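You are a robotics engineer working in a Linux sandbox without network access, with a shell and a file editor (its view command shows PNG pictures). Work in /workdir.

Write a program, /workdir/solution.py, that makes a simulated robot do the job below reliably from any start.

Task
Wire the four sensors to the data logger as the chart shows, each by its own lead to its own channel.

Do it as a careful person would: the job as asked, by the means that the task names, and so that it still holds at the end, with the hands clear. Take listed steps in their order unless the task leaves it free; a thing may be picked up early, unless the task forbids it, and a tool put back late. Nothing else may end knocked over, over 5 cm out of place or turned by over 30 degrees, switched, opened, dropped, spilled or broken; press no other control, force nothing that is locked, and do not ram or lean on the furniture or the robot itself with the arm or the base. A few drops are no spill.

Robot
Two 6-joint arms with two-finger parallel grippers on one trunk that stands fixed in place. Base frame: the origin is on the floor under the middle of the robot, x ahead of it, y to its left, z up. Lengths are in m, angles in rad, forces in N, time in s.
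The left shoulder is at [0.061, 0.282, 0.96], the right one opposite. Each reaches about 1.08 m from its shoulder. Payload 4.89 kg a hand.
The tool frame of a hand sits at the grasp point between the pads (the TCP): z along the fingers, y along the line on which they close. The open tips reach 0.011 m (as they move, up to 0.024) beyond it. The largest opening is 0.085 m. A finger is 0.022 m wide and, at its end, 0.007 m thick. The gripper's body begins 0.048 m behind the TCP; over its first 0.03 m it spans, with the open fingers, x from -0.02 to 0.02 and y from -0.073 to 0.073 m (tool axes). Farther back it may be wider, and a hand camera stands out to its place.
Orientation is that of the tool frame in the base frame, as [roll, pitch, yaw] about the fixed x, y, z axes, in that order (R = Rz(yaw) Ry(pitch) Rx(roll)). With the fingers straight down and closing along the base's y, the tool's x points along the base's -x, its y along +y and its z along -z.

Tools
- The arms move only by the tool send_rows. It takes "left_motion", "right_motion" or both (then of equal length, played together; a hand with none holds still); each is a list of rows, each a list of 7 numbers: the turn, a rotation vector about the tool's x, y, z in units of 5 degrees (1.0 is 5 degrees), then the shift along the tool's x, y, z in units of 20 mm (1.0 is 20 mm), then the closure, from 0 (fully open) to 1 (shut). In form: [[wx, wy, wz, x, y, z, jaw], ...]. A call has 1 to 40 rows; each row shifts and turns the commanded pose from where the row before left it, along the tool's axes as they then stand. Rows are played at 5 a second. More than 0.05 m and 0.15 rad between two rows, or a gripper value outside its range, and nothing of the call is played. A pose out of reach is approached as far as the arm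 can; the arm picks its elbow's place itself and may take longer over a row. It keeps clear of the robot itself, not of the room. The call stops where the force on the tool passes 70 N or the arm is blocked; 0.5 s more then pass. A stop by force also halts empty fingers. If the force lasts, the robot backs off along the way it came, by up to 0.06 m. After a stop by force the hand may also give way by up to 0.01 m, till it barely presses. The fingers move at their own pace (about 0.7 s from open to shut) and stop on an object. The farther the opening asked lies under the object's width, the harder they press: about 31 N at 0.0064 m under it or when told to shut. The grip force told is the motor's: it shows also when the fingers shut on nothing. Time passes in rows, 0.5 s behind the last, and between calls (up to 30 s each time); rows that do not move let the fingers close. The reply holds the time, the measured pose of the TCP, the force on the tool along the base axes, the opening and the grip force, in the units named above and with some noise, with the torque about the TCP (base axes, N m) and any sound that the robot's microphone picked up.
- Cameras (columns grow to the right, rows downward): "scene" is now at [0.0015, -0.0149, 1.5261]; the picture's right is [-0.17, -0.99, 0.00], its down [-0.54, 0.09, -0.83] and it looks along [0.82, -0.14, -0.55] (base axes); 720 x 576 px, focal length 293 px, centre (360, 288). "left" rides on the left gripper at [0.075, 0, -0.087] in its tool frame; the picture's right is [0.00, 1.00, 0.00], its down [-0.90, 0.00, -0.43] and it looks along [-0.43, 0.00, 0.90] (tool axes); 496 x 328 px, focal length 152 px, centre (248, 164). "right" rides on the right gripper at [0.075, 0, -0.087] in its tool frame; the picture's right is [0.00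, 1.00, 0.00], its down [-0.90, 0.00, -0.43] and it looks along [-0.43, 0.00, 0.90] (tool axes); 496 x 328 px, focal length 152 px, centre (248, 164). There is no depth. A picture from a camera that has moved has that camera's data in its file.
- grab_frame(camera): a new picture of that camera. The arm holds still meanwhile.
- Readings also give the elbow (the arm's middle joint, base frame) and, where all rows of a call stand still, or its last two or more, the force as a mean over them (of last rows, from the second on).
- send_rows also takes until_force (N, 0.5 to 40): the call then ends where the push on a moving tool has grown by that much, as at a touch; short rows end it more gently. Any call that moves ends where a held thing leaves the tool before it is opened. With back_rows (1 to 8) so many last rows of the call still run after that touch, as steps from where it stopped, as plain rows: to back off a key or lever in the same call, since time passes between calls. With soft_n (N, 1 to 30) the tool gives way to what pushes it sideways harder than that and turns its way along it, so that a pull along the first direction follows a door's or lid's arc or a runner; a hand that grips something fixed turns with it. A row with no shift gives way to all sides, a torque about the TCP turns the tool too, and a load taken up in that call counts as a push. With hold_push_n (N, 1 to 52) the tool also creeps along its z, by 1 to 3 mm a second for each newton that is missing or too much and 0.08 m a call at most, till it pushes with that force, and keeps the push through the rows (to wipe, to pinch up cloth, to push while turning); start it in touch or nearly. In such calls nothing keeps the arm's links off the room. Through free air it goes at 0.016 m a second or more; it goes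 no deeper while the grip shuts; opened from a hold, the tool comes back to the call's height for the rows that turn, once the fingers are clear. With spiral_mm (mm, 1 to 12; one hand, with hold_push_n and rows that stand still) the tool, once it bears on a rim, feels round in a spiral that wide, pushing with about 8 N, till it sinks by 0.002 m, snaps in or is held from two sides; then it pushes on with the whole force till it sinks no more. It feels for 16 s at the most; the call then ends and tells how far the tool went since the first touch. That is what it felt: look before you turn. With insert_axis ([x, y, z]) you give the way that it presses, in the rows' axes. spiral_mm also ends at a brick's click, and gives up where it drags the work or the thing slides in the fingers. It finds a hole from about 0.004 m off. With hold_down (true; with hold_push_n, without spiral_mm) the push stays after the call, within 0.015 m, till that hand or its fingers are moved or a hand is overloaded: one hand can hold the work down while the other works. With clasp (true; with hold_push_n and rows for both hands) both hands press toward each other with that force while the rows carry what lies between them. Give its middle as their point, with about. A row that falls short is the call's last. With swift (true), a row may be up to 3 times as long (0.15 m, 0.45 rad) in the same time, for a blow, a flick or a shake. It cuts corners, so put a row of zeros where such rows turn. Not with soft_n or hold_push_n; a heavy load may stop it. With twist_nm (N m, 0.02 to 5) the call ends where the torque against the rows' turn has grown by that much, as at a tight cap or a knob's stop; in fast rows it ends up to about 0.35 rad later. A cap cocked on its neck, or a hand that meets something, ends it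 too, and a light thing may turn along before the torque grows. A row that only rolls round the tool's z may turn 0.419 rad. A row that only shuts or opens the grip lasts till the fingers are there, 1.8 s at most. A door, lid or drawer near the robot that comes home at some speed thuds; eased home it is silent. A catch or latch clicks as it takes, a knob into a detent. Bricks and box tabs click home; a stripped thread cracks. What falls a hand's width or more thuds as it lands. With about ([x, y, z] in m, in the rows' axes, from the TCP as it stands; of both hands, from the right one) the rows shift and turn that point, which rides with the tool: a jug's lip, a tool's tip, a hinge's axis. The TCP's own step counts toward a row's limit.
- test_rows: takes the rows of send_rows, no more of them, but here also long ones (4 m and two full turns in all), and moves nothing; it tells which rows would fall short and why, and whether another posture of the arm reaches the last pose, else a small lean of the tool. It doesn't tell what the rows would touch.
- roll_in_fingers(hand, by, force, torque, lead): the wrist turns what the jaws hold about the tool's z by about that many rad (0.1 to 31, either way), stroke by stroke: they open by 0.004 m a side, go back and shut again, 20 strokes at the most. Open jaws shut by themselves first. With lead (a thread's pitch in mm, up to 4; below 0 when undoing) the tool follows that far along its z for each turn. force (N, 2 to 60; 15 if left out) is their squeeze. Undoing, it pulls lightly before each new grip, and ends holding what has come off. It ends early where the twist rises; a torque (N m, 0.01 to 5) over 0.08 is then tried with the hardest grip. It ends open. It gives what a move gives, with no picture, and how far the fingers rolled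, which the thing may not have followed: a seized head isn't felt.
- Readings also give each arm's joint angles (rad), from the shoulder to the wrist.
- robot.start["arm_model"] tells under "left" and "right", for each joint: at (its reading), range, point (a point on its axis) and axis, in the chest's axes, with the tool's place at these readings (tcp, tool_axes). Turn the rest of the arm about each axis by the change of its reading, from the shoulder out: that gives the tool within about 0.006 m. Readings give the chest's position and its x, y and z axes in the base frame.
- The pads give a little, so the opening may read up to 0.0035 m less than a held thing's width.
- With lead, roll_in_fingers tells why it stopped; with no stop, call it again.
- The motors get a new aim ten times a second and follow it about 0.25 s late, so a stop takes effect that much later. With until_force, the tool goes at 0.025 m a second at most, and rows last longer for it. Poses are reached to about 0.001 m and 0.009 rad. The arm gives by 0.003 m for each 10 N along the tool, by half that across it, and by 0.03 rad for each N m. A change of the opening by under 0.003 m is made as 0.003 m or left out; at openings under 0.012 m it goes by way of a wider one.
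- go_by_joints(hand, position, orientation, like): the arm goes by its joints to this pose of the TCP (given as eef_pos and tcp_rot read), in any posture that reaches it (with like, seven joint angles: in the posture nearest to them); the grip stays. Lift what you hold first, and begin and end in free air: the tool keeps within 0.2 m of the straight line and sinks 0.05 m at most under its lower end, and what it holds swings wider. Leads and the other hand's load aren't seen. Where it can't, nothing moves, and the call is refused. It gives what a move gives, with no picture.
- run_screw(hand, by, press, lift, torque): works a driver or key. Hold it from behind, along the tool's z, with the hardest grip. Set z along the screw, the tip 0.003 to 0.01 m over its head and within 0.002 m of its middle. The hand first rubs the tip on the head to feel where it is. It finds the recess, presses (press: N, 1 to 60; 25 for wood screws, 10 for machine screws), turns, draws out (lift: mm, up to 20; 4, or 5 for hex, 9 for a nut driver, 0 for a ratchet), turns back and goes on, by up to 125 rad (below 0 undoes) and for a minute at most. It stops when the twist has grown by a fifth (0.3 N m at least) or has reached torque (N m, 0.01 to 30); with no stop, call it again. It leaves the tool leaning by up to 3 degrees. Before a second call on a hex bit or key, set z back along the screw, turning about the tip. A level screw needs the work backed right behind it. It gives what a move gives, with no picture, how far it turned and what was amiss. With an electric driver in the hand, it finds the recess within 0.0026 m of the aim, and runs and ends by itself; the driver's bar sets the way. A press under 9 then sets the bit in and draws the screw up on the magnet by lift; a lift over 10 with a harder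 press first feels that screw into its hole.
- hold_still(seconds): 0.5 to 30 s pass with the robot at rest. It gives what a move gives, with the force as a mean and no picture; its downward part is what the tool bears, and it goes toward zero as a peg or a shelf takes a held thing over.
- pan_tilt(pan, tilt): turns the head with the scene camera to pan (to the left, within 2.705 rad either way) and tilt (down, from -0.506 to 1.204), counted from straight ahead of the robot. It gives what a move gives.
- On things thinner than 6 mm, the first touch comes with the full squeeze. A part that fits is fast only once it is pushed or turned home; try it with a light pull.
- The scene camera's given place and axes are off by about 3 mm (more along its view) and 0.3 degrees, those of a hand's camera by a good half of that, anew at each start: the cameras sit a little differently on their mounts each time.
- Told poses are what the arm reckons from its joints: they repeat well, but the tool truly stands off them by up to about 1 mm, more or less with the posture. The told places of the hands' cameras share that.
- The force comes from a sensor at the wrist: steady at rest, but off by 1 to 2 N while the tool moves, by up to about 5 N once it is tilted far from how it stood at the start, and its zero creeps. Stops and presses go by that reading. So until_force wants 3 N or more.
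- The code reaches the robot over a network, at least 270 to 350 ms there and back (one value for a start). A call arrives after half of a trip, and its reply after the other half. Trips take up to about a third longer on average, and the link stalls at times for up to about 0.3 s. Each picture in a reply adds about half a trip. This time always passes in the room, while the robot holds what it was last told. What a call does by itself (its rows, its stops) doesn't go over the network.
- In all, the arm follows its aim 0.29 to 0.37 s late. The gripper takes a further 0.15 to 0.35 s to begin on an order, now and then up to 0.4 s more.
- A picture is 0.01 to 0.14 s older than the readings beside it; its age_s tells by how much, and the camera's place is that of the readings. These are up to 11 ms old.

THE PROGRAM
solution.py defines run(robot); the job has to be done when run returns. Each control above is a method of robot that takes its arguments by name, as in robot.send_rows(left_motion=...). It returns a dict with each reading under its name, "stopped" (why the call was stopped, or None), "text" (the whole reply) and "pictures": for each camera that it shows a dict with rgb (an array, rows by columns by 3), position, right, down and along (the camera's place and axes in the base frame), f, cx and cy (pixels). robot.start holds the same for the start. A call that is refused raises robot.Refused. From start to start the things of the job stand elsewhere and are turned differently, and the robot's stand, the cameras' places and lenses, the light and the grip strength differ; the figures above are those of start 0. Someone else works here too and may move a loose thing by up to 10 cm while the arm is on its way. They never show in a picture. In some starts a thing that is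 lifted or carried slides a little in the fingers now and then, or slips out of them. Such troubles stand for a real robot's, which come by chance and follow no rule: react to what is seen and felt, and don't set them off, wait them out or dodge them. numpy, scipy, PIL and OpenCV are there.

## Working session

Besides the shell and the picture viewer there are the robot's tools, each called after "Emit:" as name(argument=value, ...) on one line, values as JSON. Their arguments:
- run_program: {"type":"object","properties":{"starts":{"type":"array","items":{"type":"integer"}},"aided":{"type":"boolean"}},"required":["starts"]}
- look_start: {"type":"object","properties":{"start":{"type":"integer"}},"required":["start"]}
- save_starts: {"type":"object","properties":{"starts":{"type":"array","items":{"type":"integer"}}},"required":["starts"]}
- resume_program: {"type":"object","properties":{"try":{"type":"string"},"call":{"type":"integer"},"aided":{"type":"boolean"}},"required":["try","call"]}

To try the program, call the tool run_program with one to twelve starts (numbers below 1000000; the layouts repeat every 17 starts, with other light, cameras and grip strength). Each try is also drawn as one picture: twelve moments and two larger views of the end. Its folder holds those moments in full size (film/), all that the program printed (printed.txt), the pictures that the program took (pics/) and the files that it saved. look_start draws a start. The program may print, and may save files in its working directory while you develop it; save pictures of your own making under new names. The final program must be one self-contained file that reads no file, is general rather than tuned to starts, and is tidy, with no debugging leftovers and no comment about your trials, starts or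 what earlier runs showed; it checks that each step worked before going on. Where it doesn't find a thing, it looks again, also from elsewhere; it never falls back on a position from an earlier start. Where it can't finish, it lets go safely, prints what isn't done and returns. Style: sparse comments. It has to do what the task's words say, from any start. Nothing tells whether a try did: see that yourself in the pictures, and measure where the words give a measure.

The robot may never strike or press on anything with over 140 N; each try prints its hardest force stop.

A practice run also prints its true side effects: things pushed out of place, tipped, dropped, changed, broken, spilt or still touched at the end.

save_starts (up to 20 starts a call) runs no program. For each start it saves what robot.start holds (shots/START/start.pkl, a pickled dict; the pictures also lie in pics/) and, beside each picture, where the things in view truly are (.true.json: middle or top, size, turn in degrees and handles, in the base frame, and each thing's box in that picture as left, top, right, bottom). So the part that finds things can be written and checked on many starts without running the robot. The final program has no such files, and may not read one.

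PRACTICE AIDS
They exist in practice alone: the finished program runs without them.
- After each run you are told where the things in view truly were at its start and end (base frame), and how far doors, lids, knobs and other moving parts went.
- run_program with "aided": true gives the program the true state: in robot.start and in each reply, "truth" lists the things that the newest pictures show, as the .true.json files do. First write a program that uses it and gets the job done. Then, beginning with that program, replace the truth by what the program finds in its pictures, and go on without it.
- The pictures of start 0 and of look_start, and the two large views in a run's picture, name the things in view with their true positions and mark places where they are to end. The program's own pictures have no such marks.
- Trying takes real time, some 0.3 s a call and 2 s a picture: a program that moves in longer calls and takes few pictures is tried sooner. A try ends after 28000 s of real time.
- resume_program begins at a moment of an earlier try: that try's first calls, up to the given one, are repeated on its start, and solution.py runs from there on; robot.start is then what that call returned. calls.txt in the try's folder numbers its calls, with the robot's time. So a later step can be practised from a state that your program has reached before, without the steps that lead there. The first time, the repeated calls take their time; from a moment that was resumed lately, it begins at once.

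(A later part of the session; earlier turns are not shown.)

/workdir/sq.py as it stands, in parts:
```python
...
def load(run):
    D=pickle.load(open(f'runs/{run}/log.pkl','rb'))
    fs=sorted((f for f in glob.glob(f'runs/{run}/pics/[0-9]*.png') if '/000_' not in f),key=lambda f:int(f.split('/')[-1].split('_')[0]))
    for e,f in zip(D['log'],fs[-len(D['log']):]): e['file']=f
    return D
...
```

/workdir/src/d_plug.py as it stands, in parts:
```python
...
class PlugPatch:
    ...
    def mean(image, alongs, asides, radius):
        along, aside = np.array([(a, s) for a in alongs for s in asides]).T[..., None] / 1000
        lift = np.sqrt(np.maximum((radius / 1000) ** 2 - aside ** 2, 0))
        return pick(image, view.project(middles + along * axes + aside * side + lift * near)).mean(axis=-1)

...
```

```bash
cd /workdir; cat src/e_grasp.py src/f_arms.py
```

```text
# ---------------------------------------------------------------- grasps

def tip_reach(gap):
    """How far the finger tips reach beyond the TCP."""
    return np.sqrt(0.05715 ** 2 - (gap / 2 - 0.0055) ** 2) - 0.0334


def hull(gap):
    """Points on the outside of the gripper, in the tool frame."""
    heights = np.arange(0, 0.11, 0.005)
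    levels = (0, 0.008, 0.035, 0.045, 0.09, 0.1)
    across = np.interp(heights, levels, [*(gap / 2 + np.array([0.007, 0.013, 0.015, 0.031])), 0.066, 0.066])
    deep = np.interp(heights, levels, (0.011, 0.011, 0.012, 0.02, 0.02, 0.038))
    points = [corners(np.linspace(-x, x, 5), np.linspace(-y, y, 13), [tip_reach(gap) - h])
              for h, x, y in zip(heights, deep, across)]
    return np.vstack([*points, EYE + corners(*[(-0.022, 0, 0.022)] * 3)])


@dataclass
class Grasp:
    """A way to take hold: the pads' middle over spot, with the tips that high over the bench."""
    spot: np.ndarray
    yaw: float
    pitch: float
    gap: float
    height: float
    widths: tuple

    def pose(self, floor):
        z = floor + self.height + tip_reach(self.gap) * np.cos(self.pitch) + PAD / 2 * np.sin(self.pitch)
        x, y, _ = self.spot - heading(self.yaw) * (z - self.spot[2]) * np.tan(self.pitch)
        return np.array([x, y, z, self.yaw, self.pitch, 0.0])

    def hits(self, rig):
        pose = self.pose(BENCH)
        return rig.hits(pose[:3] + hull(self.gap) @ tool(*pose[3:]).T)

    def crowding(self, points, inner=0.0):
        """How many of the points are in the way of the fingers, or between them beyond inner."""
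        x, y, z = ((points - self.spot) @ turn("z", self.yaw)).T
        outer = self.gap / 2 + np.interp(z, (0, 0.01), (0.008, 0.014))
        return np.count_nonzero((abs(x) < PAD / 2 + 0.003) & (abs(y) >= inner) & (abs(y) < outer)
                                & (points[:, 2] > BENCH + self.height - 0.003))


def side_grasp(plug):
    """By the sleeve, ready to be plugged in."""
    return Grasp(plug.middle - GRIP_BACK * plug.axis, plug.yaw, PITCH, 0.022, 0.001, (0.012, 0.0155))


def end_grasps(plug, rig):
    """By the shoulders of sleeve and nut, with the gripper's narrow side to the rig."""
    across = heading(plug.yaw + np.pi / 2)
    across *= np.sign(across @ rig.ahead)
    yaw = np.arctan2(across[1], across[0])
    square = np.clip(wrap(rig.yaw["left"] - yaw), -0.3, 0.3)
    return [Grasp(plug.middle - back * across, yaw + share * square, 0.0, 0.038, 0.008, (0.024, 0.032))
            for share in (0, 0.5, 1) for back in (0.0, 0.003, 0.006)]


def cord_grasps(plug, cord):
    """By the cord where it lies on the bench, nearest to the plug first."""
    cord = cord[(cord[:, 2] < BENCH + 0.004) & (np.linalg.norm(cord - plug.middle, axis=1) > 0.03)]
    grasps = []
    for point in sorted(cord, key=lambda p: np.linalg.norm(p - plug.middle)):
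        near = cord[np.linalg.norm(cord - point, axis=1) < 0.012]
        if len(near) < 12 or any(np.linalg.norm(point - g.spot) < 0.008 for g in grasps):
            continue
        spot = near.mean(axis=0)
        _, spread, (way, *_) = np.linalg.svd(near - spot, full_matrices=False)
        way *= np.sign(way @ (plug.middle - spot))
        if spread[0] > 2 * spread[1]:
            grasps.append(Grasp(spot, np.arctan2(way[1], way[0]), 0.0, 0.014, 0.0, (0.0015, 0.007)))
    return grasps


def lead_points(views, rig, around, reach):
    """Per colour, the points on and over the bench that every view shows in that colour."""
    steps = np.arange(-reach, reach, 0.002)
    heights = BENCH + np.array([0.003, 0.008, 0.014, 0.021, 0.029, 0.038, 0.048])
    grid = np.stack(np.meshgrid(around[0] + steps, around[1] + steps, heights), axis=-1).reshape(len(steps), -1, 3)
    seen = [view.sample(view.clear(), grid) > 0 for view in views]
    points = {}
    for colour in HUES:
        shown = np.any(seen, axis=0)
        for k, view in enumerate(views):
            tint = rig.free_tint(view, colour)
            tint = cv2.dilate(tint, np.ones((3, 3), np.uint8)) if k else tint
            shown &= (view.sample(tint, grid) > (0.15 if k else 0.4)) | ~seen[k]
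        points[colour] = grid[shown]
    return points


# ---------------------------------------------------------------- arms

class Arms:
    """Both hands. A pose is the TCP's x, y, z, then the tool's yaw, pitch and roll."""

    def __init__(self, robot):
        self.robot, self.reply = robot, robot.start
        self.gap = dict.fromkeys(HANDS, STROKE)
        self.yaw = dict.fromkeys(HANDS, 0.0)

    def pose(self, hand):
        R = Rotation.from_euler("xyz", self.reply[f"{hand}_tcp_rot"]).as_matrix()
        yaw, roll, pitch = Rotation.from_matrix(R @ tool()).as_euler("ZXY")
        self.yaw[hand] += wrap(yaw - self.yaw[hand])
        return np.array([*self.reply[f"{hand}_eef_pos"], self.yaw[hand], -pitch, roll])

    def force(self, hand):
        return np.array(self.reply[f"{hand}_wrist_force"])

    def opening(self, hand):
        return self.reply[f"{hand}_opening"]

    def rows(self, hand, poses, step):
        rows, last = [], self.pose(hand)
        for pose in poses:
            change = np.subtract(pose, last)
            count = int(max(np.linalg.norm(change[:3]) / step, np.abs(change[3:]).sum() / (4 * step))) + 1
            for _ in range(count):
                R, last = tool(*last[3:]), last + change / count
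                spin = Rotation.from_matrix(R.T @ tool(*last[3:])).as_rotvec(degrees=True)
                rows.append([*spin / 5, *R.T @ change[:3] / count / 0.02])
        return rows

    def play(self, paths, step=0.03, rest=1, **options):
        """Takes each hand through its poses; tells whether nothing stopped them."""
        rows = {hand: self.rows(hand, poses, step) for hand, poses in paths.items()}
        count = max(map(len, rows.values())) + rest
        for first in range(0, count, 40):
            motions = {f"{hand}_motion": [[*map(float, row), float(1 - self.gap[hand] / STROKE)]
                                          for row in (own + [[0] * 6] * count)[first:min(first + 40, count)]]
                       for hand, own in rows.items()}
            self.reply = self.robot.send_rows(**motions, **options)
            for hand in paths:
                self.pose(hand)
            if self.reply["stopped"]:
                return False
        return True

    def move(self, hand, *poses, **options):
        return self.play({hand: poses}, **options)

    def shift(self, hand, by, **options):
        return self.move(hand, self.pose(hand) + [*by, 0, 0, 0], **options)

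    def grip(self, hand, gap):
        self.gap[hand] = gap
        self.move(hand, rest=5)

    def picture(self, hand):
        return self.robot.grab_frame(camera=hand)["pictures"][hand]
```

```bash
cd /workdir; cat src/h_job.py dev.py
```

```text
# ---------------------------------------------------------------- the job

class Trouble(Exception):
    pass


class Job:
    """The left hand serves the logger and the right hand the sensors; an end is (hand, colour)."""

    def __init__(self, robot):
        self.arms = Arms(robot)
        self.offset = {hand: np.zeros(3) for hand in HANDS}
        self.wood = dict.fromkeys(HANDS)
        self.rig = None
        self.sockets = {}
        self.seated = set()
        self.tries = Counter()

    def view(self, hand):
        return View(self.arms.picture(hand), self.offset[hand], self.wood[hand])

    def views(self, poses):
        """Takes the hands to these poses and gives their views."""
        if not self.arms.play({hand: [pose] for hand, pose in poses.items()}, rest=2):
            raise Trouble("a hand was stopped on its way")
        return {hand: self.view(hand) for hand in poses}

    def survey(self):
        overview = self.views({"left": [0.72, 0.2, 1.0, 0, 0.26, 0], "right": [0.72, -0.25, 1.0, 0, 0.26, 0]})
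        foot, yaw = find_logger(overview.values())
        eyes = {"left": ((0.06, 0.1), (-0.06, 0.1), (0.06, 0.14)), "right": ((-0.42, 0.1), (-0.335, 0.1), (-0.25, 0.1))}
        close = []
        for k in range(3):
            close.append(self.views({hand: camera_pose(foot + turn("z", yaw) @ (-0.13, *eyes[hand][k]), yaw, 0.96)
                                     for hand in HANDS}))
        for hand in HANDS:
            own = [views[hand] for views in (overview, *close)]
            self.wood[hand] = own[0].wood_colour()
            self.offset[hand] = camera_offset(own)
            for view in own:
                view.eye = view.eye + view.R @ self.offset[hand]
        channels = find_sockets([v["left"] for v in close], foot, yaw, (-0.13, 0.13), 5, 0.011)
        sensors = find_sockets([v["right"] for v in close], foot, yaw, (-0.52, -0.14), 4, 0.008)
        self.rig = Rig(channels, sensors)
        for colour, sensor, channel in (("green", 0, 1), ("yellow", 1, 4), ("blue", 2, 0), ("red", 3, 2)):
            self.sockets["left", colour], self.sockets["right", colour] = channels[channel], sensors[sensor]

    def lookout(self, hand, back=0.25, out=0.0):
        aside = (0.32 + out) * (1 if hand == "left" else -1)
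        eye = self.rig.middle - back * self.rig.ahead + aside * self.rig.left + 0.25 * UP
        return camera_pose(eye, self.rig.yaw[hand], 0.17)

    def loose_plugs(self, views):
        """The loose plug for each open end, as far as the views show them."""
        found = {}
        for colour in HUES:
            hands = [hand for hand in HANDS if (hand, colour) not in self.seated]
            if not hands:
                continue
            seen = [p for hand, view in views.items() for p in find_plugs(view, colour, self.rig, self.rig.floor[hand])]
            plugs = []
            for plug in sorted(seen, key=lambda p: -p.match):
                if len(plugs) < len(hands) and all(np.linalg.norm(plug.middle - p.middle) > 0.06 for p in plugs):
                    plugs.append(plug)
            for plug in sorted(plugs, key=lambda p: -abs(self.aside(p.middle))):
                hand = max(hands, key=lambda h: self.aside(plug.middle) * (1 if h == "left" else -1))
                hands.remove(hand)
                found[hand, colour] = plug
        return found

    def aside(self, point):
        return (point - self.rig.middle) @ self.rig.left

    def next_end(self, plugs):
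        """Cramped plugs first. A lead is not laid over loose plugs, nor looped behind a loose lead,
        which the loop would push off the bench."""
        back = {end: (self.rig.middle - plug.middle) @ self.rig.ahead for end, plug in plugs.items()}

        def cost(end):
            others = [p.middle - self.sockets[end] for other, p in plugs.items() if other != end]
            covered = sum(abs(p @ self.rig.left) < 0.06 and p @ self.rig.ahead > -0.17 for p in others)
            cramped = side_grasp(plugs[end]).hits(self.rig)
            second = any(colour == end[1] for _, colour in self.seated)
            outer = any(back[other] > max(back[end], 0.15) for other in plugs if other[1] != end[1])
            return self.tries[end] - 2 * cramped + 0.6 * covered + 0.7 * (second and outer) - back[end]
        return min(plugs, key=cost)

    def wire(self):
        for step in range(40):
            views = self.views({hand: self.lookout(hand) for hand in HANDS})
            if len(self.seated) == 8:
                return
            plugs = self.loose_plugs(views)
            note("plugs", {k: (p.middle.round(3), round(p.yaw, 2), round(float(p.match), 2)) for k, p in plugs.items()} if step == 0 else len(plugs))
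            if not plugs:
                raise Trouble("no plug found")
            end = self.next_end(plugs)
            self.tries[end] += 1
            self.connect(end, plugs[end], views[end[0]])

    def hover(self, hand, plug):
        """Looks at the plug from just above, following it if it was moved."""
        for _ in range(3):
            self.arms.move(hand, self.above(hand, side_grasp(plug)), rest=2)
            view = self.view(hand)
            plugs = find_plugs(view, plug.colour, self.rig, self.rig.floor[hand], plug.middle, 0.14)
            if not plugs:
                break
            last, plug = plug, max(plugs, key=lambda p: p.match - np.linalg.norm(p.middle - plug.middle))
            note("hover", plug.middle - last.middle, round(plug.yaw - last.yaw, 2), round(float(plug.match), 2))
            if np.linalg.norm(plug.middle - last.middle) < 0.02 and abs(wrap(plug.yaw - last.yaw)) < 0.4:
                return plug, view
        return None, None

    def above(self, hand, grasp):
        pose = grasp.pose(self.rig.floor[hand])
        natural = 1.0 if hand == "left" else -1.0
        pose[2:4] = self.rig.floor[hand] + TRAVEL, natural + wrap(pose[3] - natural)
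        return pose

    def connect(self, end, plug, wide):
        hand, colour = end
        note("== connect", end, self.tries[end], plug.middle)
        plug, view = self.hover(hand, plug)
        if plug is None:
            return
        leads = lead_points([view, wide], self.rig, plug.middle, 0.2)
        others = np.vstack([points for c, points in leads.items() if c != colour])
        grasp = side_grasp(plug)
        crowding = grasp.crowding(others)
        note("side grasp", grasp.hits(self.rig), crowding, grasp.crowding(leads[colour], 0.012))
        if grasp.hits(self.rig) or (crowding > 3 and self.tries[end] < 4):
            return self.clear_plug(hand, plug, leads[colour], others)
        if self.take(hand, grasp):
            held = tool(*self.arms.pose(hand)[3:]).T @ (plug.middle - self.arms.pose(hand)[:3]) * [1, 0, 1]
            if self.plug_in(end, held):
                self.seated.add(end)
                self.rig.add_plug(self.sockets[end], self.rig.yaw[hand], colour)
        self.let_go(hand)
        if end in self.seated:
            self.check_seat(end)

    def clear_plug(self, hand, plug, own, others):
        """Moves a plug that can't be taken where it lies to a free place."""
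        grasps = end_grasps(plug, self.rig) + cord_grasps(plug, own)
        for grasp in grasps:
            if grasp.crowding(others) <= 3 and not grasp.hits(self.rig):
                break
        else:
            note("no way to clear it")
            return
        way = self.free_way(plug, others)
        note("clear", grasp.gap, grasp.spot - plug.middle, way)
        if self.take(hand, grasp):
            start = self.arms.pose(hand)
            up, over = np.array([0, 0, 0.015, 0, 0, 0]), np.array([*way, 0, 0, 0])
            self.arms.move(hand, start + up, start + up + over, step=0.008, until_force=8)
            self.set_down(hand, start[2])
        self.let_go(hand, grasp.gap)

    def free_way(self, plug, others):
        """A short shift that takes the plug to where it can be taken."""
        tree = cKDTree(others[:, :2])
        ways = [length * heading(yaw) for length in (0.03, 0.045, 0.06, 0.08, 0.1, 0.12)
                for yaw in np.arange(16) * np.pi / 8]

        def worth(way):
            moved = replace(plug, middle=plug.middle + way)
            back = (self.rig.middle - moved.middle) @ self.rig.ahead
            if not 0.085 < back < 0.24 or (way @ plug.axis > 0.02):
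                return -1.0
            return min(tree.query(side_grasp(moved).spot[:2])[0], 0.035) - 0.1 * np.linalg.norm(way)
        return max(ways, key=worth)

    def take(self, hand, grasp):
        """Lowers the fingers until they touch, and shuts them; tells whether they hold the right width."""
        arms, low = self.arms, grasp.pose(self.rig.floor[hand])
        high = self.above(hand, grasp)
        low[3] = high[3]
        arms.gap[hand] = grasp.gap
        arms.move(hand, high, rest=4)
        if not arms.move(hand, low + [0, 0, 0.014, 0, 0, 0], until_force=6, rest=0):
            rep(arms, hand, "blocked")
            return False
        touched = not arms.move(hand, low - [0, 0, 0.001, 0, 0, 0], step=0.0015, until_force=3.5, rest=2)
        rep(arms, hand, f"down {arms.pose(hand)[2] - low[2]:.4f}")
        if arms.pose(hand)[2] > low[2] + 0.007:
            return False
        if grasp.height < 0.002:
            arms.shift(hand, 0.0008 * UP, rest=0)
        arms.grip(hand, 0.0)
        rep(arms, hand, "grip")
        return grasp.widths[0] < arms.opening(hand) < grasp.widths[1]

    def set_down(self, hand, height):
        pose = self.arms.pose(hand)
        pose[2] = height + 0.001
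        self.arms.move(hand, pose, until_force=4, step=0.004)

    def let_go(self, hand, gap=0.022):
        self.arms.grip(hand, gap)
        pose = self.arms.pose(hand)
        pose[2] = max(pose[2], self.rig.floor[hand] + TRAVEL)
        self.arms.move(hand, pose, step=0.015, rest=0)
        self.arms.gap[hand] = STROKE

    def plug_in(self, end, held):
        arms, hand = self.arms, end[0]
        socket, yaw = self.sockets[end], self.rig.yaw[hand]
        ahead, R = heading(yaw), tool(yaw, PITCH)

        def pose(back, up=0.0):
            return np.array([*(socket - back * ahead + up * UP - R @ held), yaw, PITCH, 0.0])

        lifted, over = arms.pose(hand), pose(0.055)
        lifted[2] = over[2] = self.rig.floor[hand] + TRAVEL
        arms.move(hand, lifted, over, pose(0.055), step=0.014, rest=2)
        rep(arms, hand, "stage")
        view = self.view(hand)
        truth(arms, hand, end[1], held)
        if arms.opening(hand) < 0.012:
            return False
        arms.move(hand, pose(PIN_TIP + 0.005), step=0.01, rest=2)
        arms.move(hand, pose(PIN_TIP + 0.004), rest=2)
        arms.move(hand, rest=2, hold_push_n=10, spiral_mm=5, insert_axis=[*map(float, R.T @ ahead)])
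        rep(arms, hand, f"spiral {(arms.pose(hand) - pose(SEATED))[:5]}")
        snapped = "snap" in arms.reply["text"]
        start = arms.pose(hand)[:3]
        short = (pose(SEATED)[:3] - start) @ ahead
        if short < 0.008:
            for more in (short + 0.006, 0.003, 0.003, 0.002):
                if snapped:
                    break
                arms.shift(hand, more * ahead, step=0.002, rest=2)
                rep(arms, hand, f"push {(arms.pose(hand) - pose(SEATED))[:5]}")
                snapped = "snap" in arms.reply["text"]
            arms.shift(hand, arms.force(hand) @ ahead / 4000 * ahead, step=0.003, rest=2)
            rep(arms, hand, f"eased {(arms.pose(hand) - pose(SEATED))[:5]}")
        if not snapped:
            arms.move(hand, pose(0.05), pose(0.11), step=0.01)
            self.set_down(hand, pose(0.11, PLUG_RADIUS - SOCKET_HEIGHT)[2])
        return snapped

    def check_seat(self, end):
        self.arms.move(end[0], rest=5)
        view = self.view(end[0])


def camera_pose(eye, yaw, pitch):
    return np.array([*(eye - tool(yaw, pitch) @ EYE), yaw, pitch, 0.0])


def run(robot):
    job = Job(robot)
    try:
        job.survey()
        job.wire()
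    except Trouble as trouble:
        print("Stopped:", trouble)
    print("seated", len(job.seated), dict(job.tries))


# ---- development hooks
import sys as _sys, pickle as _pickle, builtins as _b
np.set_printoptions(suppress=True, linewidth=250, precision=4)
_LOG=[]; _OUT=open('log.txt','w'); _N=[0]
def note(*a): print(f'[{_N[0]}]',*a,file=_OUT,flush=True)
def rep(a, h, tag=''):
    r=a.reply
    extra=[l[:70] for l in r['text'].split('\n') if not l.startswith(('time','left_','right_','chest','head','left j','right j'))]
    note(f"  {tag} t={r['time']} p={a.pose(h)[:3]} F={r[h+'_wrist_force']} w={r[h+'_opening']} g={r[h+'_finger_force']}",*extra)
def _things(x):
    t=x.get('truth',[])
    return t['things'] if isinstance(t,dict) else t
def truth(a,h,colour,held):
    ts=[t for t in _LOG[-1]['truth'] if t['name']==colour+' plug']
    p=a.pose(h); at=p[:3]+tool(*p[3:])@held
    if ts:
        t=min(ts,key=lambda t:np.linalg.norm(np.array(t['centre'])-at))
        note('   truth - held', ((np.array(t['centre'])-at)*1e3).round(1), t.get('tilt'))
class _Proxy:
    def __init__(s,r): s.r=r; s.start=r.start; s.Refused=r.Refused
    def __getattr__(s,name):
        def call(**k):
            x=getattr(s.r,name)(**k); _N[0]+=1
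            if name=='grab_frame':
                f=_sys._getframe(1); tags=[]; job=None
                while f: 
                    tags.append(f.f_code.co_name)
                    if isinstance(f.f_locals.get('self'),Job):
                        job=f.f_locals['self']; s.job=job
                        if 'end' in f.f_locals and 'end' not in s.__dict__: s.end=f.f_locals['end']
                    f=f.f_back
                _LOG.append(dict(n=_N[0],hand=k['camera'],tags=tags[:7],truth=_things(x),end=s.__dict__.pop('end',None),seated=set(job.seated) if job else None,pic={a:b for a,b in x['pictures'][k['camera']].items() if a!='rgb'}))
            else:
                odd=[l for l in x['text'].split('\n') if l.startswith('heard') and 'snap' not in l or 'reach' in l or (l.startswith('stopped') and 'as was asked' not in l and 'it sank' not in l)]
                if odd: note('  !!',*odd)
            return x
        return call
_run=run
def run(robot):
    p=_Proxy(robot)
    try: _run(p)
    finally:
        j=p.__dict__.get('job')
        if j and j.rig: _pickle.dump(dict(log=_LOG,offset=j.offset,wood=j.wood,rows=j.rig.sockets,sockets=j.sockets),open('log.pkl','wb'))
```

```bash
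cd /workdir; cat mk.sh brief.sh sq.py pc.py t12.py t13.py; ls runs/010_start4 runs/009_start0 | head -50; cat shots/0/pics/*.true.json | head -c 3500
```

```text
#!/bin/bash
cd /workdir; cat src/[a-h]_*.py > lib.py; cat lib.py dev.py > solution.py; python3 -m py_compile solution.py
#!/bin/bash
# brief.sh run [from to]
awk -v a=${2:-0} -v b=${3:-99999} '{n=substr($1,2)+0; if(n>=a && n<=b) print}' runs/$1/log.txt | grep -vE " plugs | stage | eased " | sed -E 's/ t=[0-9.]+//; s/ p=\[[^]]*\]//; s/stopped in row.*as muc?/touch/; s/the (left|right) tool went since the first touch/went/; s/ g=[0-9.]+//; s/  +/ /g' | cut -c1-140
# top-down sequence of the lookout views of a run: seq.py run [first last] 
from lib import *
import pickle,sys,glob,json
def load(run):
    D=pickle.load(open(f'runs/{run}/log.pkl','rb'))
    fs=sorted((f for f in glob.glob(f'runs/{run}/pics/[0-9]*.png') if '/000_' not in f),key=lambda f:int(f.split('/')[-1].split('_')[0]))
    for e,f in zip(D['log'],fs[-len(D['log']):]): e['file']=f
    return D
def view(run,D,e):
    pic=dict(e['pic']); pic['rgb']=cv2.imread(e['file'])[...,::-1]
    return View(pic,D['offset'][e['hand']],D['wood'][e['hand']])
if __name__=='__main__':
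    run=sys.argv[1]; D=load(run); rig=Rig(D['rows']['left'],D['rows']['right'])
    L=[e for e in D['log'] if 'views' in e['tags'] and 'wire' in e['tags']]
    pairs=[(a,b) for a,b in zip(L,L[1:]) if a['hand']=='left' and b['hand']=='right' and b['n']==a['n']+1]
    if len(sys.argv)>2: pairs=[p for p in pairs if int(sys.argv[2])<=p[0]['n']<=int(sys.argv[3])]
    m=rig.middle; res=0.002
    X,Y=np.meshgrid(np.arange(m[0]+0.05,m[0]-0.30,-res),np.arange(m[1]+0.44,m[1]-0.44,-res),indexing='ij')
    P=np.stack([X,Y,np.full_like(X,0.743)],-1); ims=[]
    for a,b in pairs:
        va,vb=view(run,D,a),view(run,D,b)
        im=np.where((Y>m[1])[...,None],va.sample(va.rgb,P),vb.sample(vb.rgb,P)).astype(np.uint8)[...,::-1].copy()
        cv2.putText(im,str(a['n']),(5,20),0,0.7,(0,255,255),2); ims.append(im)
    while len(ims)%3: ims.append(ims[0]*0)
    cv2.imwrite('v/seq.png',np.vstack([np.hstack(ims[k:k+3]) for k in range(0,len(ims),3)]))
# pc.py run scale cols crop n n n : montage of pictures by call number
import sys
from sq import *
from mont import mont
run=sys.argv[1]; D=load(run)
fs=[min(D['log'],key=lambda e:abs(e['n']-int(n)))['file'] for n in sys.argv[5:]]
mont(fs,'v/a.png',float(sys.argv[2]),int(sys.argv[3]),None if sys.argv[4]=='-' else [int(x) for x in sys.argv[4].split(',')])
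from sq import *
np.set_printoptions(precision=1,suppress=True,linewidth=200)
H=[];S=[];C={}
for run in sys.argv[1:] or ['008_start4','009_start0','009_start1','009_start2','009_start3']:
    D=load(run); rig=Rig(D['rows']['left'],D['rows']['right'])
    if run<'010': D['offset']={h:camera_offset([View(dict(e['pic'],rgb=view(run,D,e).rgb)) for e in D['log'] if e['hand']==h and 'wire' in e['tags'] and ('hover' in e['tags'] or 'views' in e['tags'])][:6]) for h in HANDS}
    for e in D['log']:
        if 'plug_in' in e['tags'] or 'check_seat' in e['tags']:
            h,c=e['end']; v=view(run,D,e); s=D['sockets'][e['end']]
            T=[np.array(t['centre']) for t in e['truth'] if t['name']==c+' plug']
            if not T: continue
            t=min(T,key=lambda t:np.linalg.norm(t-s))
            if 'plug_in' in e['tags']:
                g=Plug(c,v.tcp+v.R@[-0.006,0,0.0205],0.0); p=follow_plug(v,g,(0.003,0.001,0.001,0.02,0.1))
                H.append([*(p.middle-t)*1e3,np.degrees(p.rise)]); 
                if abs(H[-1][0])>3 or abs(H[-1][3])>8: print(run,e['n'],'held',e['end'],np.array(H[-1]),(g.middle-t)*1e3)
            else:
                g=Plug(c,s-[SEATED,0,0],0.0); p=follow_plug(v,g,(0.005,0.002,0,0,0))
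                S.append([*(p.middle-t)*1e3,(p.middle-g.middle)[0]*1e3])
                if abs(S[-1][0])>3: print(run,e['n'],'seat',e['end'],np.array(S[-1]))
            k=p.colours; l=np.log(k['sleeve']+0.02); a,b=l[0]-l[1],l[2]-l[1]; (ca,cb),_,_=HUES[c]
            C.setdefault(c,[]).append([100*(a*ca+b*cb)/(ca*ca+cb*cb),100*(a*cb-b*ca)/(ca*ca+cb*cb),100*k['boot']@LUMA,100*k['sleeve']@LUMA,100*k['nut']@LUMA])
for X in (H,S,*C.values()): X=np.array(X); print(len(X),X.mean(0),X.std(0),X.min(0),X.max(0))
from sq import *
ims=[]
for run,n in [('008_start4',25),('008_start4',131),('009_start0',99),('009_start1',118),('009_start2',96),('009_start3',116),('009_start2',140)]:
    D=load(run); e=[e for e in D['log'] if e['n']==n][0]; h,c=e['end']
    D['offset']={h:camera_offset([View(dict(e['pic'],rgb=view(run,D,e).rgb)) for e in D['log'] if e['hand']==h and 'wire' in e['tags'] and ('hover' in e['tags'] or 'views' in e['tags'])][:6])}
    v=view(run,D,e); t=min((np.array(t['centre']) for t in e['truth'] if t['name']==c+' plug'),key=lambda t:np.linalg.norm(t-v.tcp))
    P=PlugPatch(v,Plug(c,t,0),v.tints[c]); vv,uu=np.mgrid[160:222,232:264]; P.rays=v.ray(np.stack([uu,vv],-1)).reshape(-1,3); m=P.draw(t,heading(0))
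    mod=np.stack([m['boot'],m['nut'],m['sleeve']+m['cord']],-1).reshape(62,32,3)*255
    T=np.stack([v.tints['black'],v.tints['metal'],v.tints[c]],-1)[160:222,232:264]*255
    ims.append(np.vstack([cv2.resize(np.uint8(x[::-1,::-1]),None,fx=5,fy=5,interpolation=0) for x in (v.rgb[160:222,232:264,::-1],T,mod)]))
cv2.imwrite('v/a.png',np.hstack(ims))
runs/009_start0:
calls.txt
film
film.png
log.pkl
log.txt
pics
printed.txt
solution.py

runs/010_start4:
calls.txt
film
film.png
log.txt
pics
printed.txt
solution.py
{"time_s": 0.0, "things": [{"name": "green lead", "centre": [0.832, -0.101, 0.743], "corners": [[0.835, -0.399, 0.747], [0.835, -0.399, 0.747], [0.828, 0.198, 0.747], [0.828, 0.198, 0.747]], "top_z": 0.747, "box": [11, 181, 216, 187]}, {"name": "green plug", "centre": [0.825, 0.22, 0.747], "size": [0.014, 0.014, 0.048], "yaw": 7.0, "tilt": 90, "foot_top_z": [0.74, 0.754], "box": [216, 179, 232, 185]}, {"name": "green plug", "centre": [0.835, -0.421, 0.747], "size": [0.014, 0.014, 0.048], "yaw": -179.0, "tilt": 90, "foot_top_z": [0.74, 0.754], "box": [0, 183, 13, 188]}, {"name": "yellow lead", "centre": [0.758, -0.012, 0.743], "corners": [[0.8, -0.308, 0.747], [0.8, -0.308, 0.747], [0.725, 0.284, 0.747], [0.725, 0.284, 0.747]], "top_z": 0.747, "box": [36, 149, 245, 176]}, {"name": "yellow plug", "centre": [0.722, 0.305, 0.747], "size": [0.014, 0.014, 0.048], "yaw": -173.0, "tilt": 90, "foot_top_z": [0.74, 0.754], "box": [245, 145, 264, 151]}, {"name": "yellow plug", "centre": [0.803, -0.329, 0.747], "size": [0.014, 0.014, 0.048], "yaw": -172.0, "tilt": 90, "foot_top_z": [0.74, 0.754], "box": [21, 173, 36, 179]}, {"name": "blue lead", "centre": [0.805, -0.026, 0.746], "corners": [[0.763, -0.324, 0.747], [0.844, 0.271, 0.747], [0.844, 0.271, 0.747], [0.763, -0.324, 0.747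]], "top_z": 0.751, "box": [22, 162, 241, 188]}, {"name": "blue plug", "centre": [0.845, 0.293, 0.747], "size": [0.014, 0.014, 0.048], "yaw": 177.0, "tilt": 90, "foot_top_z": [0.739, 0.755], "box": [241, 185, 258, 190]}, {"name": "blue plug", "centre": [0.759, -0.345, 0.747], "size": [0.014, 0.014, 0.048], "yaw": -10.0, "tilt": 91, "foot_top_z": [0.739, 0.755], "box": [2, 159, 22, 165]}, {"name": "red lead", "centre": [0.695, -0.102, 0.743], "corners": [[0.673, -0.4, 0.747], [0.716, 0.196, 0.747], [0.716, 0.196, 0.747], [0.673, -0.4, 0.747]], "top_z": 0.747, "box": [0, 132, 211, 147]}, {"name": "red plug", "centre": [0.718, 0.218, 0.747], "size": [0.014, 0.014, 0.048], "yaw": 175.0, "tilt": 90, "foot_top_z": [0.74, 0.754], "box": [211, 144, 230, 150]}, {"name": "red plug", "centre": [0.671, -0.422, 0.747], "size": [0.014, 0.014, 0.048], "yaw": 176.0, "tilt": 90, "foot_top_z": [0.74, 0.754]}]}{"time_s": 0.0, "things": [{"name": "green lead", "centre": [0.832, -0.101, 0.743], "corners": [[0.835, -0.399, 0.747], [0.835, -0.399, 0.747], [0.828, 0.198, 0.747], [0.828, 0.198, 0.747]], "top_z": 0.747, "box": [200, 214, 370, 218]}, {"name": "green plug", "centre": [0.825, 0.22, 0.747], "size": [0.014, 0.014, 0.048], "yaw": 7.0, "tilt": 90, "foot_top_z": [0.74, 0.754], "box": [370, 213, 384, 218]}, {"name": "green plug", "centre": [0.835, -0.421, 0.747], "size": [0.014, 0.014, 0.048], "yaw": -179.0, "tilt": 90, "foot_top_z": [0.74, 0.754]}, {"name": "yellow lead", "centre": [0.758, -0.012, 0.743], "corners": [[0.8, -0.308, 0.747], [0.8, -0.308, 0.747], [0.725, 0.284, 0.747], [0.725, 0.284, 0.747]], "top_z": 0.747, "box": [225, 191, 408, 210]}, {"name": "yellow plug", "centre": [0.722, 0.305, 0.747], "size": [0.014, 0.014, 0.048], "yaw": -173.0, "tilt": 90, "foot_top_z": [0.74, 0.754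], "box": [408, 188, 424, 194]}, {"name": "yellow plug", "centre": [0.803, -0.329, 0.747], "size": [0.014, 0.014, 0.048], "yaw": -172.0, "tilt": 90, "foot_top_z": [0.74, 0.754], "box": [212, 208, 225, 213]}, {"name": "blue lead", "centre": [0.805, -0.026, 0.746], "corners": [[0.763, -0.324, 0.747], [0.844, 0.271, 0.747], [0.844, 0.271, 0.747], [0.763, -0.324, 0.747]], "top_z": 0.751, "box": [220, 200, 390
```

View /workdir/start0/pics/000_scene.png

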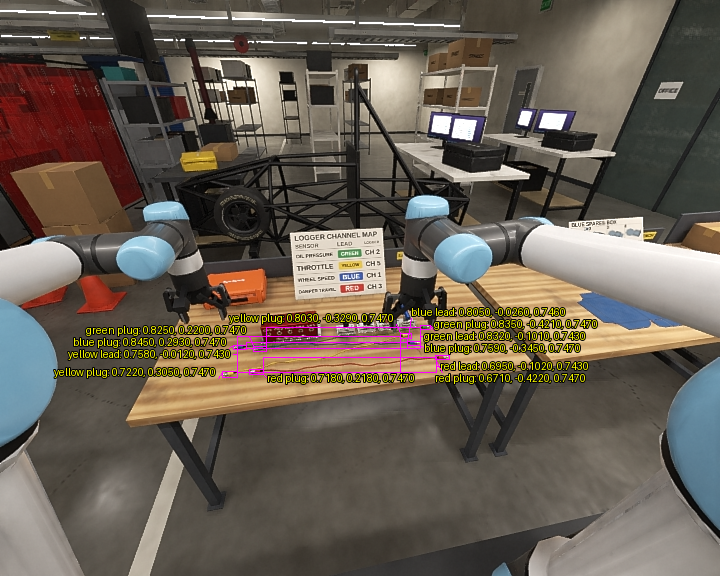

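```bash
cd /workdir; ./mk.sh; python3 sq.py 009_start2; ./brief.sh 009_start2 | head -90; cat runs/010_start4/log.txt | head -40
```

```text
[15] == connect ('right', 'yellow') 1 [ 0.8838 -0.1901 0.7463]
[17] hover [ 0.0005 -0.0013 0. ] 0.06 1.0
[17] side grasp True 0 0
[17] clear 0.014 [-0.0232 0.0485 -0.0033] [-0.0707 0.0707 0. ]
[20] down 0.0013 F=[-0.2, 0.2, 0.7] w=0.0143 touch
[22] grip F=[0.3, 0.1, 0.3] w=0.0036
[29] == connect ('right', 'blue') 1 [ 0.8611 -0.2685 0.7463]
[31] hover [-0.0006 -0.0015 0. ] -0.05 0.99
[31] side grasp True 0 0
[31] clear 0.038 [0. 0. 0.] [-0.0924 0.0383 0. ]
[34] down 0.0033 F=[-0.3, 0.4, 1.0] w=0.0385 touch
[35] grip F=[-0.5, -0.3, 4.1] w=0.0281
[42] == connect ('left', 'red') 1 [0.7068 0.3897 0.7464]
[44] hover [0. 0.0002 0. ] -0.01 1.0
[44] side grasp False 0 0
[47] down 0.0000 F=[-1.5, -0.8, 0.7] w=0.0224 touch
[49] grip F=[-1.7, -0.9, -0.3] w=0.014
[52] truth - held [-1.6 -0.2 1. ] 90
[55] spiral [-0.0032 -0.0016 -0. 0.0194 -0.022 ] F=[-1.6, 0.6, -0.6] w=0.014 went: [0.0026, -0.0007, -0.0002] stopped in row 2 (left hand): 
[56] push [ 0.001 -0.0014 -0.0002 0.0218 -0.036 ] F=[-16.8, 3.1, 1.4] w=0.014
[57] push [ 0.0028 -0.0013 -0.0001 0.0203 -0.041 ] F=[-22.2, 3.6, 2.8] w=0.014 heard: snap
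[65] == connect ('left', 'green') 1 [0.7607 0.3099 0.7464]
[67] hover [-0.0001 0.0005 0. ] 0.01 1.0
[67] side grasp False 0 0
[70] down 0.0001 F=[-1.1, -0.7, 0.2] w=0.0216 touch
[72] grip F=[-0.8, -0.9, 0.2] w=0.014
[75] truth - held [-1.6 -0.6 1.1] 90
[78] spiral [ 0.0016 -0.001 0.0009 0.0057 -0.035 ] F=[-1.8, 0.7, -0.2] w=0.014 went: [0.006, -0.0003, 0.0004] heard: snap stopped in row 2 (
[86] == connect ('left', 'yellow') 1 [0.7813 0.5054 0.7464]
[88] hover [-0.0001 -0.0002 0. ] 0.02 1.0
[88] side grasp False 0 0
[91] down 0.0002 F=[-1.0, -0.8, -0.3] w=0.0216 touch
[93] grip F=[-0.9, -0.7, -0.3] w=0.014
[96] truth - held [-1. 0. 0.8] 90
[99] spiral [-0.0021 -0.0009 -0.0005 0.0159 -0.0279] F=[-2.4, 1.0, 0.4] w=0.014 went: [0.0033, -0.0004, -0.0004] stopped in row 2 (left hand
[100] push [ 0.0019 -0.0009 -0.0001 0.0187 -0.0389] F=[-15.5, 4.0, 3.4] w=0.014 heard: snap
[108] == connect ('left', 'blue') 1 [0.845 0.3729 0.7464]
[110] hover [-0.0001 0.0004 0. ] 0.0 0.99
[110] side grasp False 0 0
[113] down 0.0000 F=[-1.0, -0.5, 1.8] w=0.0216
[115] grip F=[-1.1, -0.7, 0.6] w=0.014
[118] truth - held [-1.4 0.2 0.4] 90
[121] spiral [-0.0023 -0.0011 -0.0009 0.0129 -0.0179] F=[-1.7, 0.4, 0.8] w=0.014 went: [0.0029, -0.0002, -0.0004] stopped in row 2 (left han
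[122] push [ 0.0022 -0.001 -0.0006 0.0136 -0.0269] F=[-12.9, 2.6, 2.4] w=0.014 heard: snap
[130] == connect ('right', 'red') 1 [ 0.731 -0.2787 0.7463]
[132] hover [ 0.0003 -0.001 0. ] -0.01 0.98
[132] side grasp False 0 0
[135] down 0.0002 F=[-0.5, -0.5, 3.2] w=0.0221
[137] grip F=[0.2, -0.5, 1.3] w=0.014
[140] truth - held [ 1.7 -0.2 0.5] 90
[143] spiral [-0.0052 -0.0013 0. 0.0114 -0.025 ] F=[0.2, 1.2, 0.5] w=0.014 went: [0.0035, -0.0006, -0.0001] stopped in row 2 (right hand): i
[144] push [ 0.0007 -0.0008 0.0001 0.0094 -0.041 ] F=[-17.6, 0.6, 1.6] w=0.014 heard: snap
[152] == connect ('right', 'green') 1 [ 0.795 -0.3109 0.7463]
[154] hover [ 0.0001 -0.0013 0. ] -0.01 1.0
[154] side grasp False 0 0
[157] down 0.0002 F=[-0.1, -0.1, 1.7] w=0.0224
[159] grip F=[-1.1, 0.2, 1.1] w=0.0135
[162] truth - held [ 1.1 -0.2 0.6] 90
[165] spiral [ 0. -0.0003 0.0011 -0.003 -0.035 ] F=[-0.8, 0.7, 0.7] w=0.014 went: [0.0052, 0.0002, 0.0007] heard: snap stopped in row 2 (rig
[173] == connect ('right', 'blue') 2 [ 0.7489 -0.262 0.7463]
[175] hover [ 0.0006 -0.001 0. ] -0.01 0.99
[175] side grasp False 0 0
[178] down 0.0002 F=[-0.6, 0.3, 1.4] w=0.0221
[180] grip F=[-0.2, 0.6, 1.2] w=0.014
[182] truth - held [0.6 0.2 0.4] 90
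[185] spiral [ 0.0002 -0.0008 0.0014 -0. -0.044 ] F=[-0.2, 2.4, 0.7] w=0.014 went: [0.0063, -0.0003, 0.0012] heard: snap stopped in row 2 (r
[193] == connect ('right', 'yellow') 2 [ 0.8082 -0.1203 0.7464]
[195] hover [-0.0009 -0.0022 -0.0001] -0.02 1.0
[195] side grasp False 0 0
[198] down 0.0004 F=[0.1, 0.1, 2.7] w=0.0221
[200] grip F=[0.3, 0.4, 1.1] w=0.014
[202] truth - held [0.6 0.3 1.1] 90
[205] spiral [-0.0028 -0.001 0.0016 0.0069 -0.032 ] F=[-7.2, 9.5, 3.4] w=0.0135 went: [0.004, -0.0003, 0.0013]
[206] push [ 0.0022 -0.0011 0.001 0.0048 -0.044 ] F=[-19.1, 7.9, 2.8] w=0.0135 heard: snap
[0]   camera on logger t=28.4 p=[0.8759 0.3357 0.7862] F=[-0.3, 0.0, 0.9] w=0.0224 g=0.0 stopped in row 32 (left hand): the force on the tool changed by as muc
[0] eye [0.8758 0.2301 0.8315]
[0] pre 0 shut 0 pitch 0 e 0.0 touch 2.6 f 0.1 -> w 0.0281 F [-0.7  0.2  3.6] g 37.9 [ 0.715 -0.375  0.747]
[0] pre 12 shut 0 pitch 0 e 1.8 touch 3.6 f 8.4 -> w 0.0375 F [-1.3  1.9  9.3] g 34.3 [ 0.715 -0.376  0.747]
[0] pre 0 shut 0.026 pitch 0 e -1.4 touch 2.6 f -1.0 -> w 0.0281 F [-0.9 -0.3  3.9] g 18.1 [ 0.714 -0.375  0.747]
[0] pre 12 shut 0.026 pitch 0 e 1.8 touch 3.1 f 3.9 -> w 0.0281 F [-2.9  1.8  9.8] g 16.9 [ 0.714 -0.374  0.747]
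[0] pre 0 shut 0 pitch 0.5 e -0.8 touch -0.3 f -1.7 -> w 0.0 F [-0.6  0.  -2.1] g 28.4 [ 0.715 -0.375  0.747]
[0] pre 12 shut 0 pitch 0.5 e -0.3 touch 0.1 f -0.8 -> w 0.0 F [ 0.1  0.5 -0.9] g 29.9 [ 0.719 -0.363  0.747]
[0] pre 0 shut 0 pitch 0 e 1.3 touch 3.3 f -0.3 -> w 0.0281 F [0.3 0.2 3.7] g 38.3 [ 0.725 -0.352  0.747]
[0] pre 12 shut 0 pitch 0 e -0.4 touch 3.0 f 5.2 -> w 0.0267 F [ 0.   0.3 14.5] g 35.0 [ 0.725 -0.353  0.747]
[0] pre 0 shut 0.026 pitch 0 e 0.2 touch 2.8 f 1.7 -> w 0.0281 F [-0.3  0.8  3.6] g 16.5 [ 0.724 -0.349  0.747]
[0] pre 12 shut 0.026 pitch 0 e -1.9 touch 2.5 f 6.8 -> w 0.0275 F [ 2.  -2.5 10.5] g 17.4 [ 0.723 -0.349  0.747]
[0] pre 0 shut 0 pitch 0.5 e 1.0 touch -0.4 f -1.8 -> w 0.0 F [-0.7 -1.   1.1] g 27.3 [ 0.722 -0.347  0.748]
[0] pre 12 shut 0 pitch 0.5 e 0.2 touch 0.6 f -1.2 -> w 0.0 F [-1.4  1.  -0.2] g 30.8 [ 0.724 -0.347  0.748]
[0] pre 0 shut 0 pitch 0 e -0.7 touch 2.7 f -1.1 -> w 0.0281 F [-0.9  0.2  2.9] g 34.0 [ 0.729 -0.334  0.748]
[0] pre 12 shut 0 pitch 0 e 1.2 touch 3.3 f 7.7 -> w 0.0281 F [-2.4  0.   9.6] g 34.7 [ 0.728 -0.334  0.747]
[0] pre 0 shut 0.026 pitch 0 e -0.8 touch 2.5 f 2.2 -> w 0.0281 F [-0.9 -2.6  4.9] g 17.9 [ 0.728 -0.335  0.747]
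[0] pre 12 shut 0.026 pitch 0 e -0.2 touch 3.0 f 6.6 -> w 0.0281 F [-2.2 -2.9 10.2] g 18.4 [ 0.728 -0.335  0.747]
[0] pre 0 shut 0 pitch 0.5 e -1.5 touch 0.1 f -1.6 -> w 0.0 F [-0.4  0.4 -1.6] g 29.8 [ 0.728 -0.336  0.747]
[0] pre 12 shut 0 pitch 0.5 e -0.4 touch 0.1 f -0.4 -> w 0.0281 F [-1.5 -0.3  1. ] g 37.7 [ 0.727 -0.323  0.747]
```

View /workdir/v/seq.png

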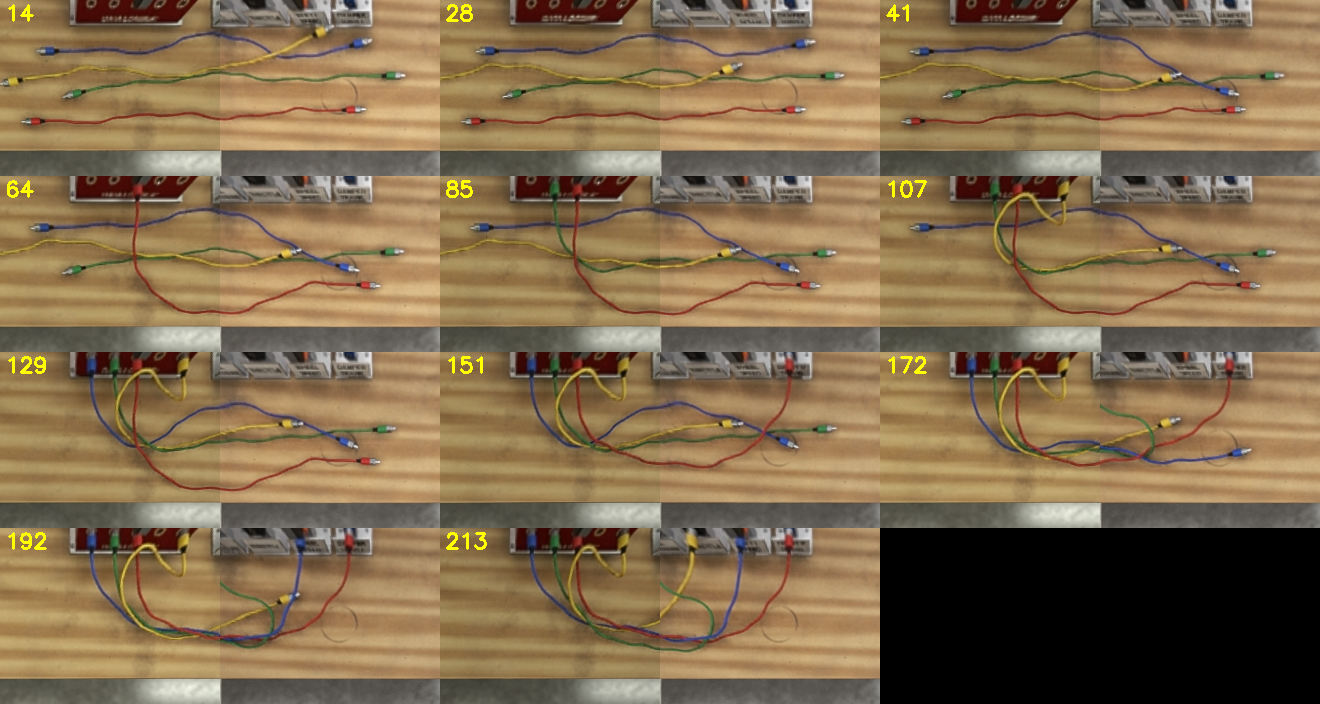

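```bash
cd /workdir; ls shots/0 shots/0/pics; python3 - <<'E'
import json,glob,numpy as np
for s in range(17):
    T={}
    for f in glob.glob(f'shots/{s}/pics/*.true.json'):
        for t in json.load(open(f))['things']:
            T[(t['name'],tuple(t['centre']))]=t
    if s==0: print(sorted(set(k[0] for k in T)))
    P=sorted([(k[0].split()[0][0],*k[1][:2],t['yaw'],k[1][2]) for k,t in T.items() if 'plug' in k[0]],key=lambda p:(p[2]<np.mean([k[1][1] for k in T if 'plug' in k[0]]),-p[1]))
    print(s,' '.join(f"{c}({x:.3f},{y:.2f},{yaw:.0f}{'^' if z>0.749 else ''})" for c,x,y,yaw,z in P))
E
cat t7.py; cat t6.py
```

```text
shots/0:
pics
start.pkl

shots/0/pics:
000_left.json
000_left.png
000_left.true.json
000_right.json
000_right.png
000_right.true.json
000_scene.json
000_scene.png
000_scene.true.json
['blue lead', 'blue plug', 'green lead', 'green plug', 'red lead', 'red plug', 'yellow lead', 'yellow plug']
0 b(0.845,0.29,177) g(0.825,0.22,7) y(0.722,0.30,-173) r(0.718,0.22,175) g(0.835,-0.42,-179) y(0.803,-0.33,-172) b(0.759,-0.34,-10) r(0.671,-0.42,176)
1 b(0.805,0.16,-176) g(0.781,0.26,-176) y(0.697,0.24,-178) r(0.653,0.15,180) g(0.833,-0.38,-175) b(0.798,-0.49,0) y(0.724,-0.40,180) r(0.660,-0.50,-180)
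2 b(0.846,0.36,1) y(0.786,0.43,-169) g(0.761,0.31,-166) r(0.708,0.39,-179) y(0.886,-0.19,20) b(0.862,-0.27,-165) g(0.798,-0.33,179) r(0.731,-0.25,-178)
3 b(0.829,0.22,11) g(0.800,0.30,6) y(0.770,0.15,19) r(0.730,0.19,-180) b(0.893,-0.41,-174) g(0.870,-0.33,-173) y(0.826,-0.48,-178) r(0.740,-0.46,-179)
4 b(0.828,0.40,-4) g(0.761,0.36,-2) y(0.697,0.26,-171) r(0.651,0.33,0) b(0.778,-0.24,172) y(0.715,-0.38,-2) g(0.644,-0.25,156) r(0.627,-0.31,-176)
5 g(0.909,0.41,168) b(0.868,0.31,2) y(0.780,0.34,4) r(0.741,0.39,176) y(0.878,-0.27,-11) b(0.815,-0.33,177) g(0.778,-0.21,1) r(0.700,-0.25,176)
6 y(0.801,0.23,-171) b(0.787,0.12,-1) g(0.698,0.27,178) r(0.677,0.09,178) b(0.823,-0.53,-176) y(0.774,-0.40,-13) g(0.683,-0.37,178) r(0.659,-0.55,178)
7 r(0.860,0.23,160) b(0.825,0.35,-1) g(0.813,0.28,-79) y(0.735,0.42,176) g(0.892,-0.36,-173) b(0.809,-0.29,36) r(0.800,-0.39,6) y(0.689,-0.22,173)
8 b(0.863,0.22,3) g(0.815,0.33,176) y(0.762,0.12,145) r(0.738,0.27,174) b(0.889,-0.42,180) y(0.830,-0.47,-1) g(0.780,-0.31,-178) r(0.678,-0.37,174)
9 b(0.845,0.28,1) y(0.803,0.27,11) g(0.761,0.33,-3) r(0.692,0.35,-179) b(0.855,-0.36,169) g(0.808,-0.31,-175) y(0.757,-0.36,177) r(0.712,-0.29,-178)
10 b(0.801,0.22,2) g(0.792,0.33,173) y(0.749,0.26,174) r(0.671,0.18,17) b(0.819,-0.42,19) g(0.719,-0.31,173) r(0.706,-0.46,-179) y(0.688,-0.38,-24)
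11 y(0.838,0.12,2) g(0.812,0.25,177) b(0.758,0.23,8) r(0.715,0.12,-177) b(0.868,-0.40,-173) y(0.860,-0.52,-173) g(0.789,-0.39,178) r(0.759,-0.53,-176)
12 g(0.849,0.32,177) b(0.800,0.21,1) r(0.676,0.18,-179) y(0.654,0.32,178) g(0.818,-0.33,177) b(0.809,-0.43,178) r(0.691,-0.46,-179) y(0.645,-0.33,177)
13 b(0.817,0.24,0) r(0.780,0.39,3) g(0.708,0.41,9) y(0.706,0.28,-170) g(0.821,-0.22,178) b(0.811,-0.40,177) r(0.770,-0.25,180) y(0.731,-0.36,178)
14 g(0.829,0.26,10) y(0.762,0.27,-1) b(0.739,0.23,2) r(0.675,0.17,-177) y(0.812,-0.35,-10) b(0.797,-0.41,175) g(0.737,-0.36,180) r(0.712,-0.47,-177)
15 g(0.875,0.24,73) y(0.789,0.34,-172) b(0.694,0.38,12) r(0.677,0.31,-179) y(0.888,-0.29,4) g(0.874,-0.40,-173) b(0.821,-0.25,-171) r(0.694,-0.33,-179)
16 y(0.757,0.43,-175) b(0.709,0.38,177) g(0.669,0.41,170) r(0.638,0.30,-162) b(0.814,-0.24,9) r(0.747,-0.33,10) y(0.706,-0.20,-9) g(0.629,-0.23,175)
from t6 import *
S=pickle.load(open('setup.pkl','rb')); E={}
for i in range(9):
    rig,off,wood=S[i]; L=logs(i); T={}
    for l in L:
        for t in l[2]: 
            if 'plug' in t['name']: T[tuple(t['centre'])]=t
    for k in (0,1,8,10,11):
        h=L[k][0]; v=View(L[k][1],off[h],wood[h]); t0=time.time(); seen=set()
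        for c in HUES:
            for p in find_plugs(v,c,rig,rig.floor[h]):
                key=min((q for q in T if T[q]['name'].startswith(c)),key=lambda q:np.linalg.norm(p.middle-q)); e=p.middle-key
                if np.linalg.norm(e)>0.006 or np.sin(p.yaw)*np.sign(key[1])<0: print('  FALSE',i,k,c,p.middle*1e3,round(p.yaw,2),round(p.match,2),e*1e3)
                else: seen.add(key); E.setdefault(k,[]).append([*(e*1e3*[1,np.sign(key[1]),1]),p.match*100])
        for q,t in T.items():
            uv=v.project(q)
            if q not in seen and 8<uv[0]<488 and 8<uv[1]<320 and v.clear()[int(uv[1]),int(uv[0])] and (q[1]>0)==(h=='left'): print('  MISS',i,k,t['name'],q,uv)
for k,e in E.items(): e=np.array(e); print(k,len(e),e.mean(0),e.std(0),e[:,3].min(),time.time()-t0)
from lib import *
import pickle,time,sys
np.set_printoptions(suppress=True,linewidth=200,precision=1)
def logs(i): return pickle.load(open(f'runs/006_start{i}/log.pkl','rb'))
def setup(i):
    L=logs(i); raw=[View(l[1]) for l in L]
    off={h:camera_offset([v for v,l in zip(raw,L) if l[0]==h]) for h in HANDS}
    wood={h:raw[k].wood_colour() for k,h in enumerate(HANDS)}
    vs=[View(l[1],off[l[0]],wood[l[0]]) for l in L]
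    foot,yaw=find_logger(vs[:2])
    ch=find_sockets([vs[k] for k in (2,4,6)],foot,yaw,(-0.13,0.13),5,0.011)
    se=find_sockets([vs[k] for k in (3,5,7)],foot,yaw,(-0.52,-0.14),4,0.008)
    g=np.array([round(foot[0]*20)/20,round(foot[1]*20)/20,0.74])
    print(i,(foot-g)*1e3,round(yaw,3),ch is not None and (ch.mean(0)-g)*1e3,se is not None and (se.mean(0)-g)*1e3,se is not None and np.abs(se-np.linspace(se[0],se[-1],4)).max().round(4))
    return L,vs,Rig(ch,se),off,wood
if __name__=='__main__':
    S={i:setup(i) for i in range(9)}
    pickle.dump({i:s[2:] for i,s in S.items()},open('setup.pkl','wb'))
```

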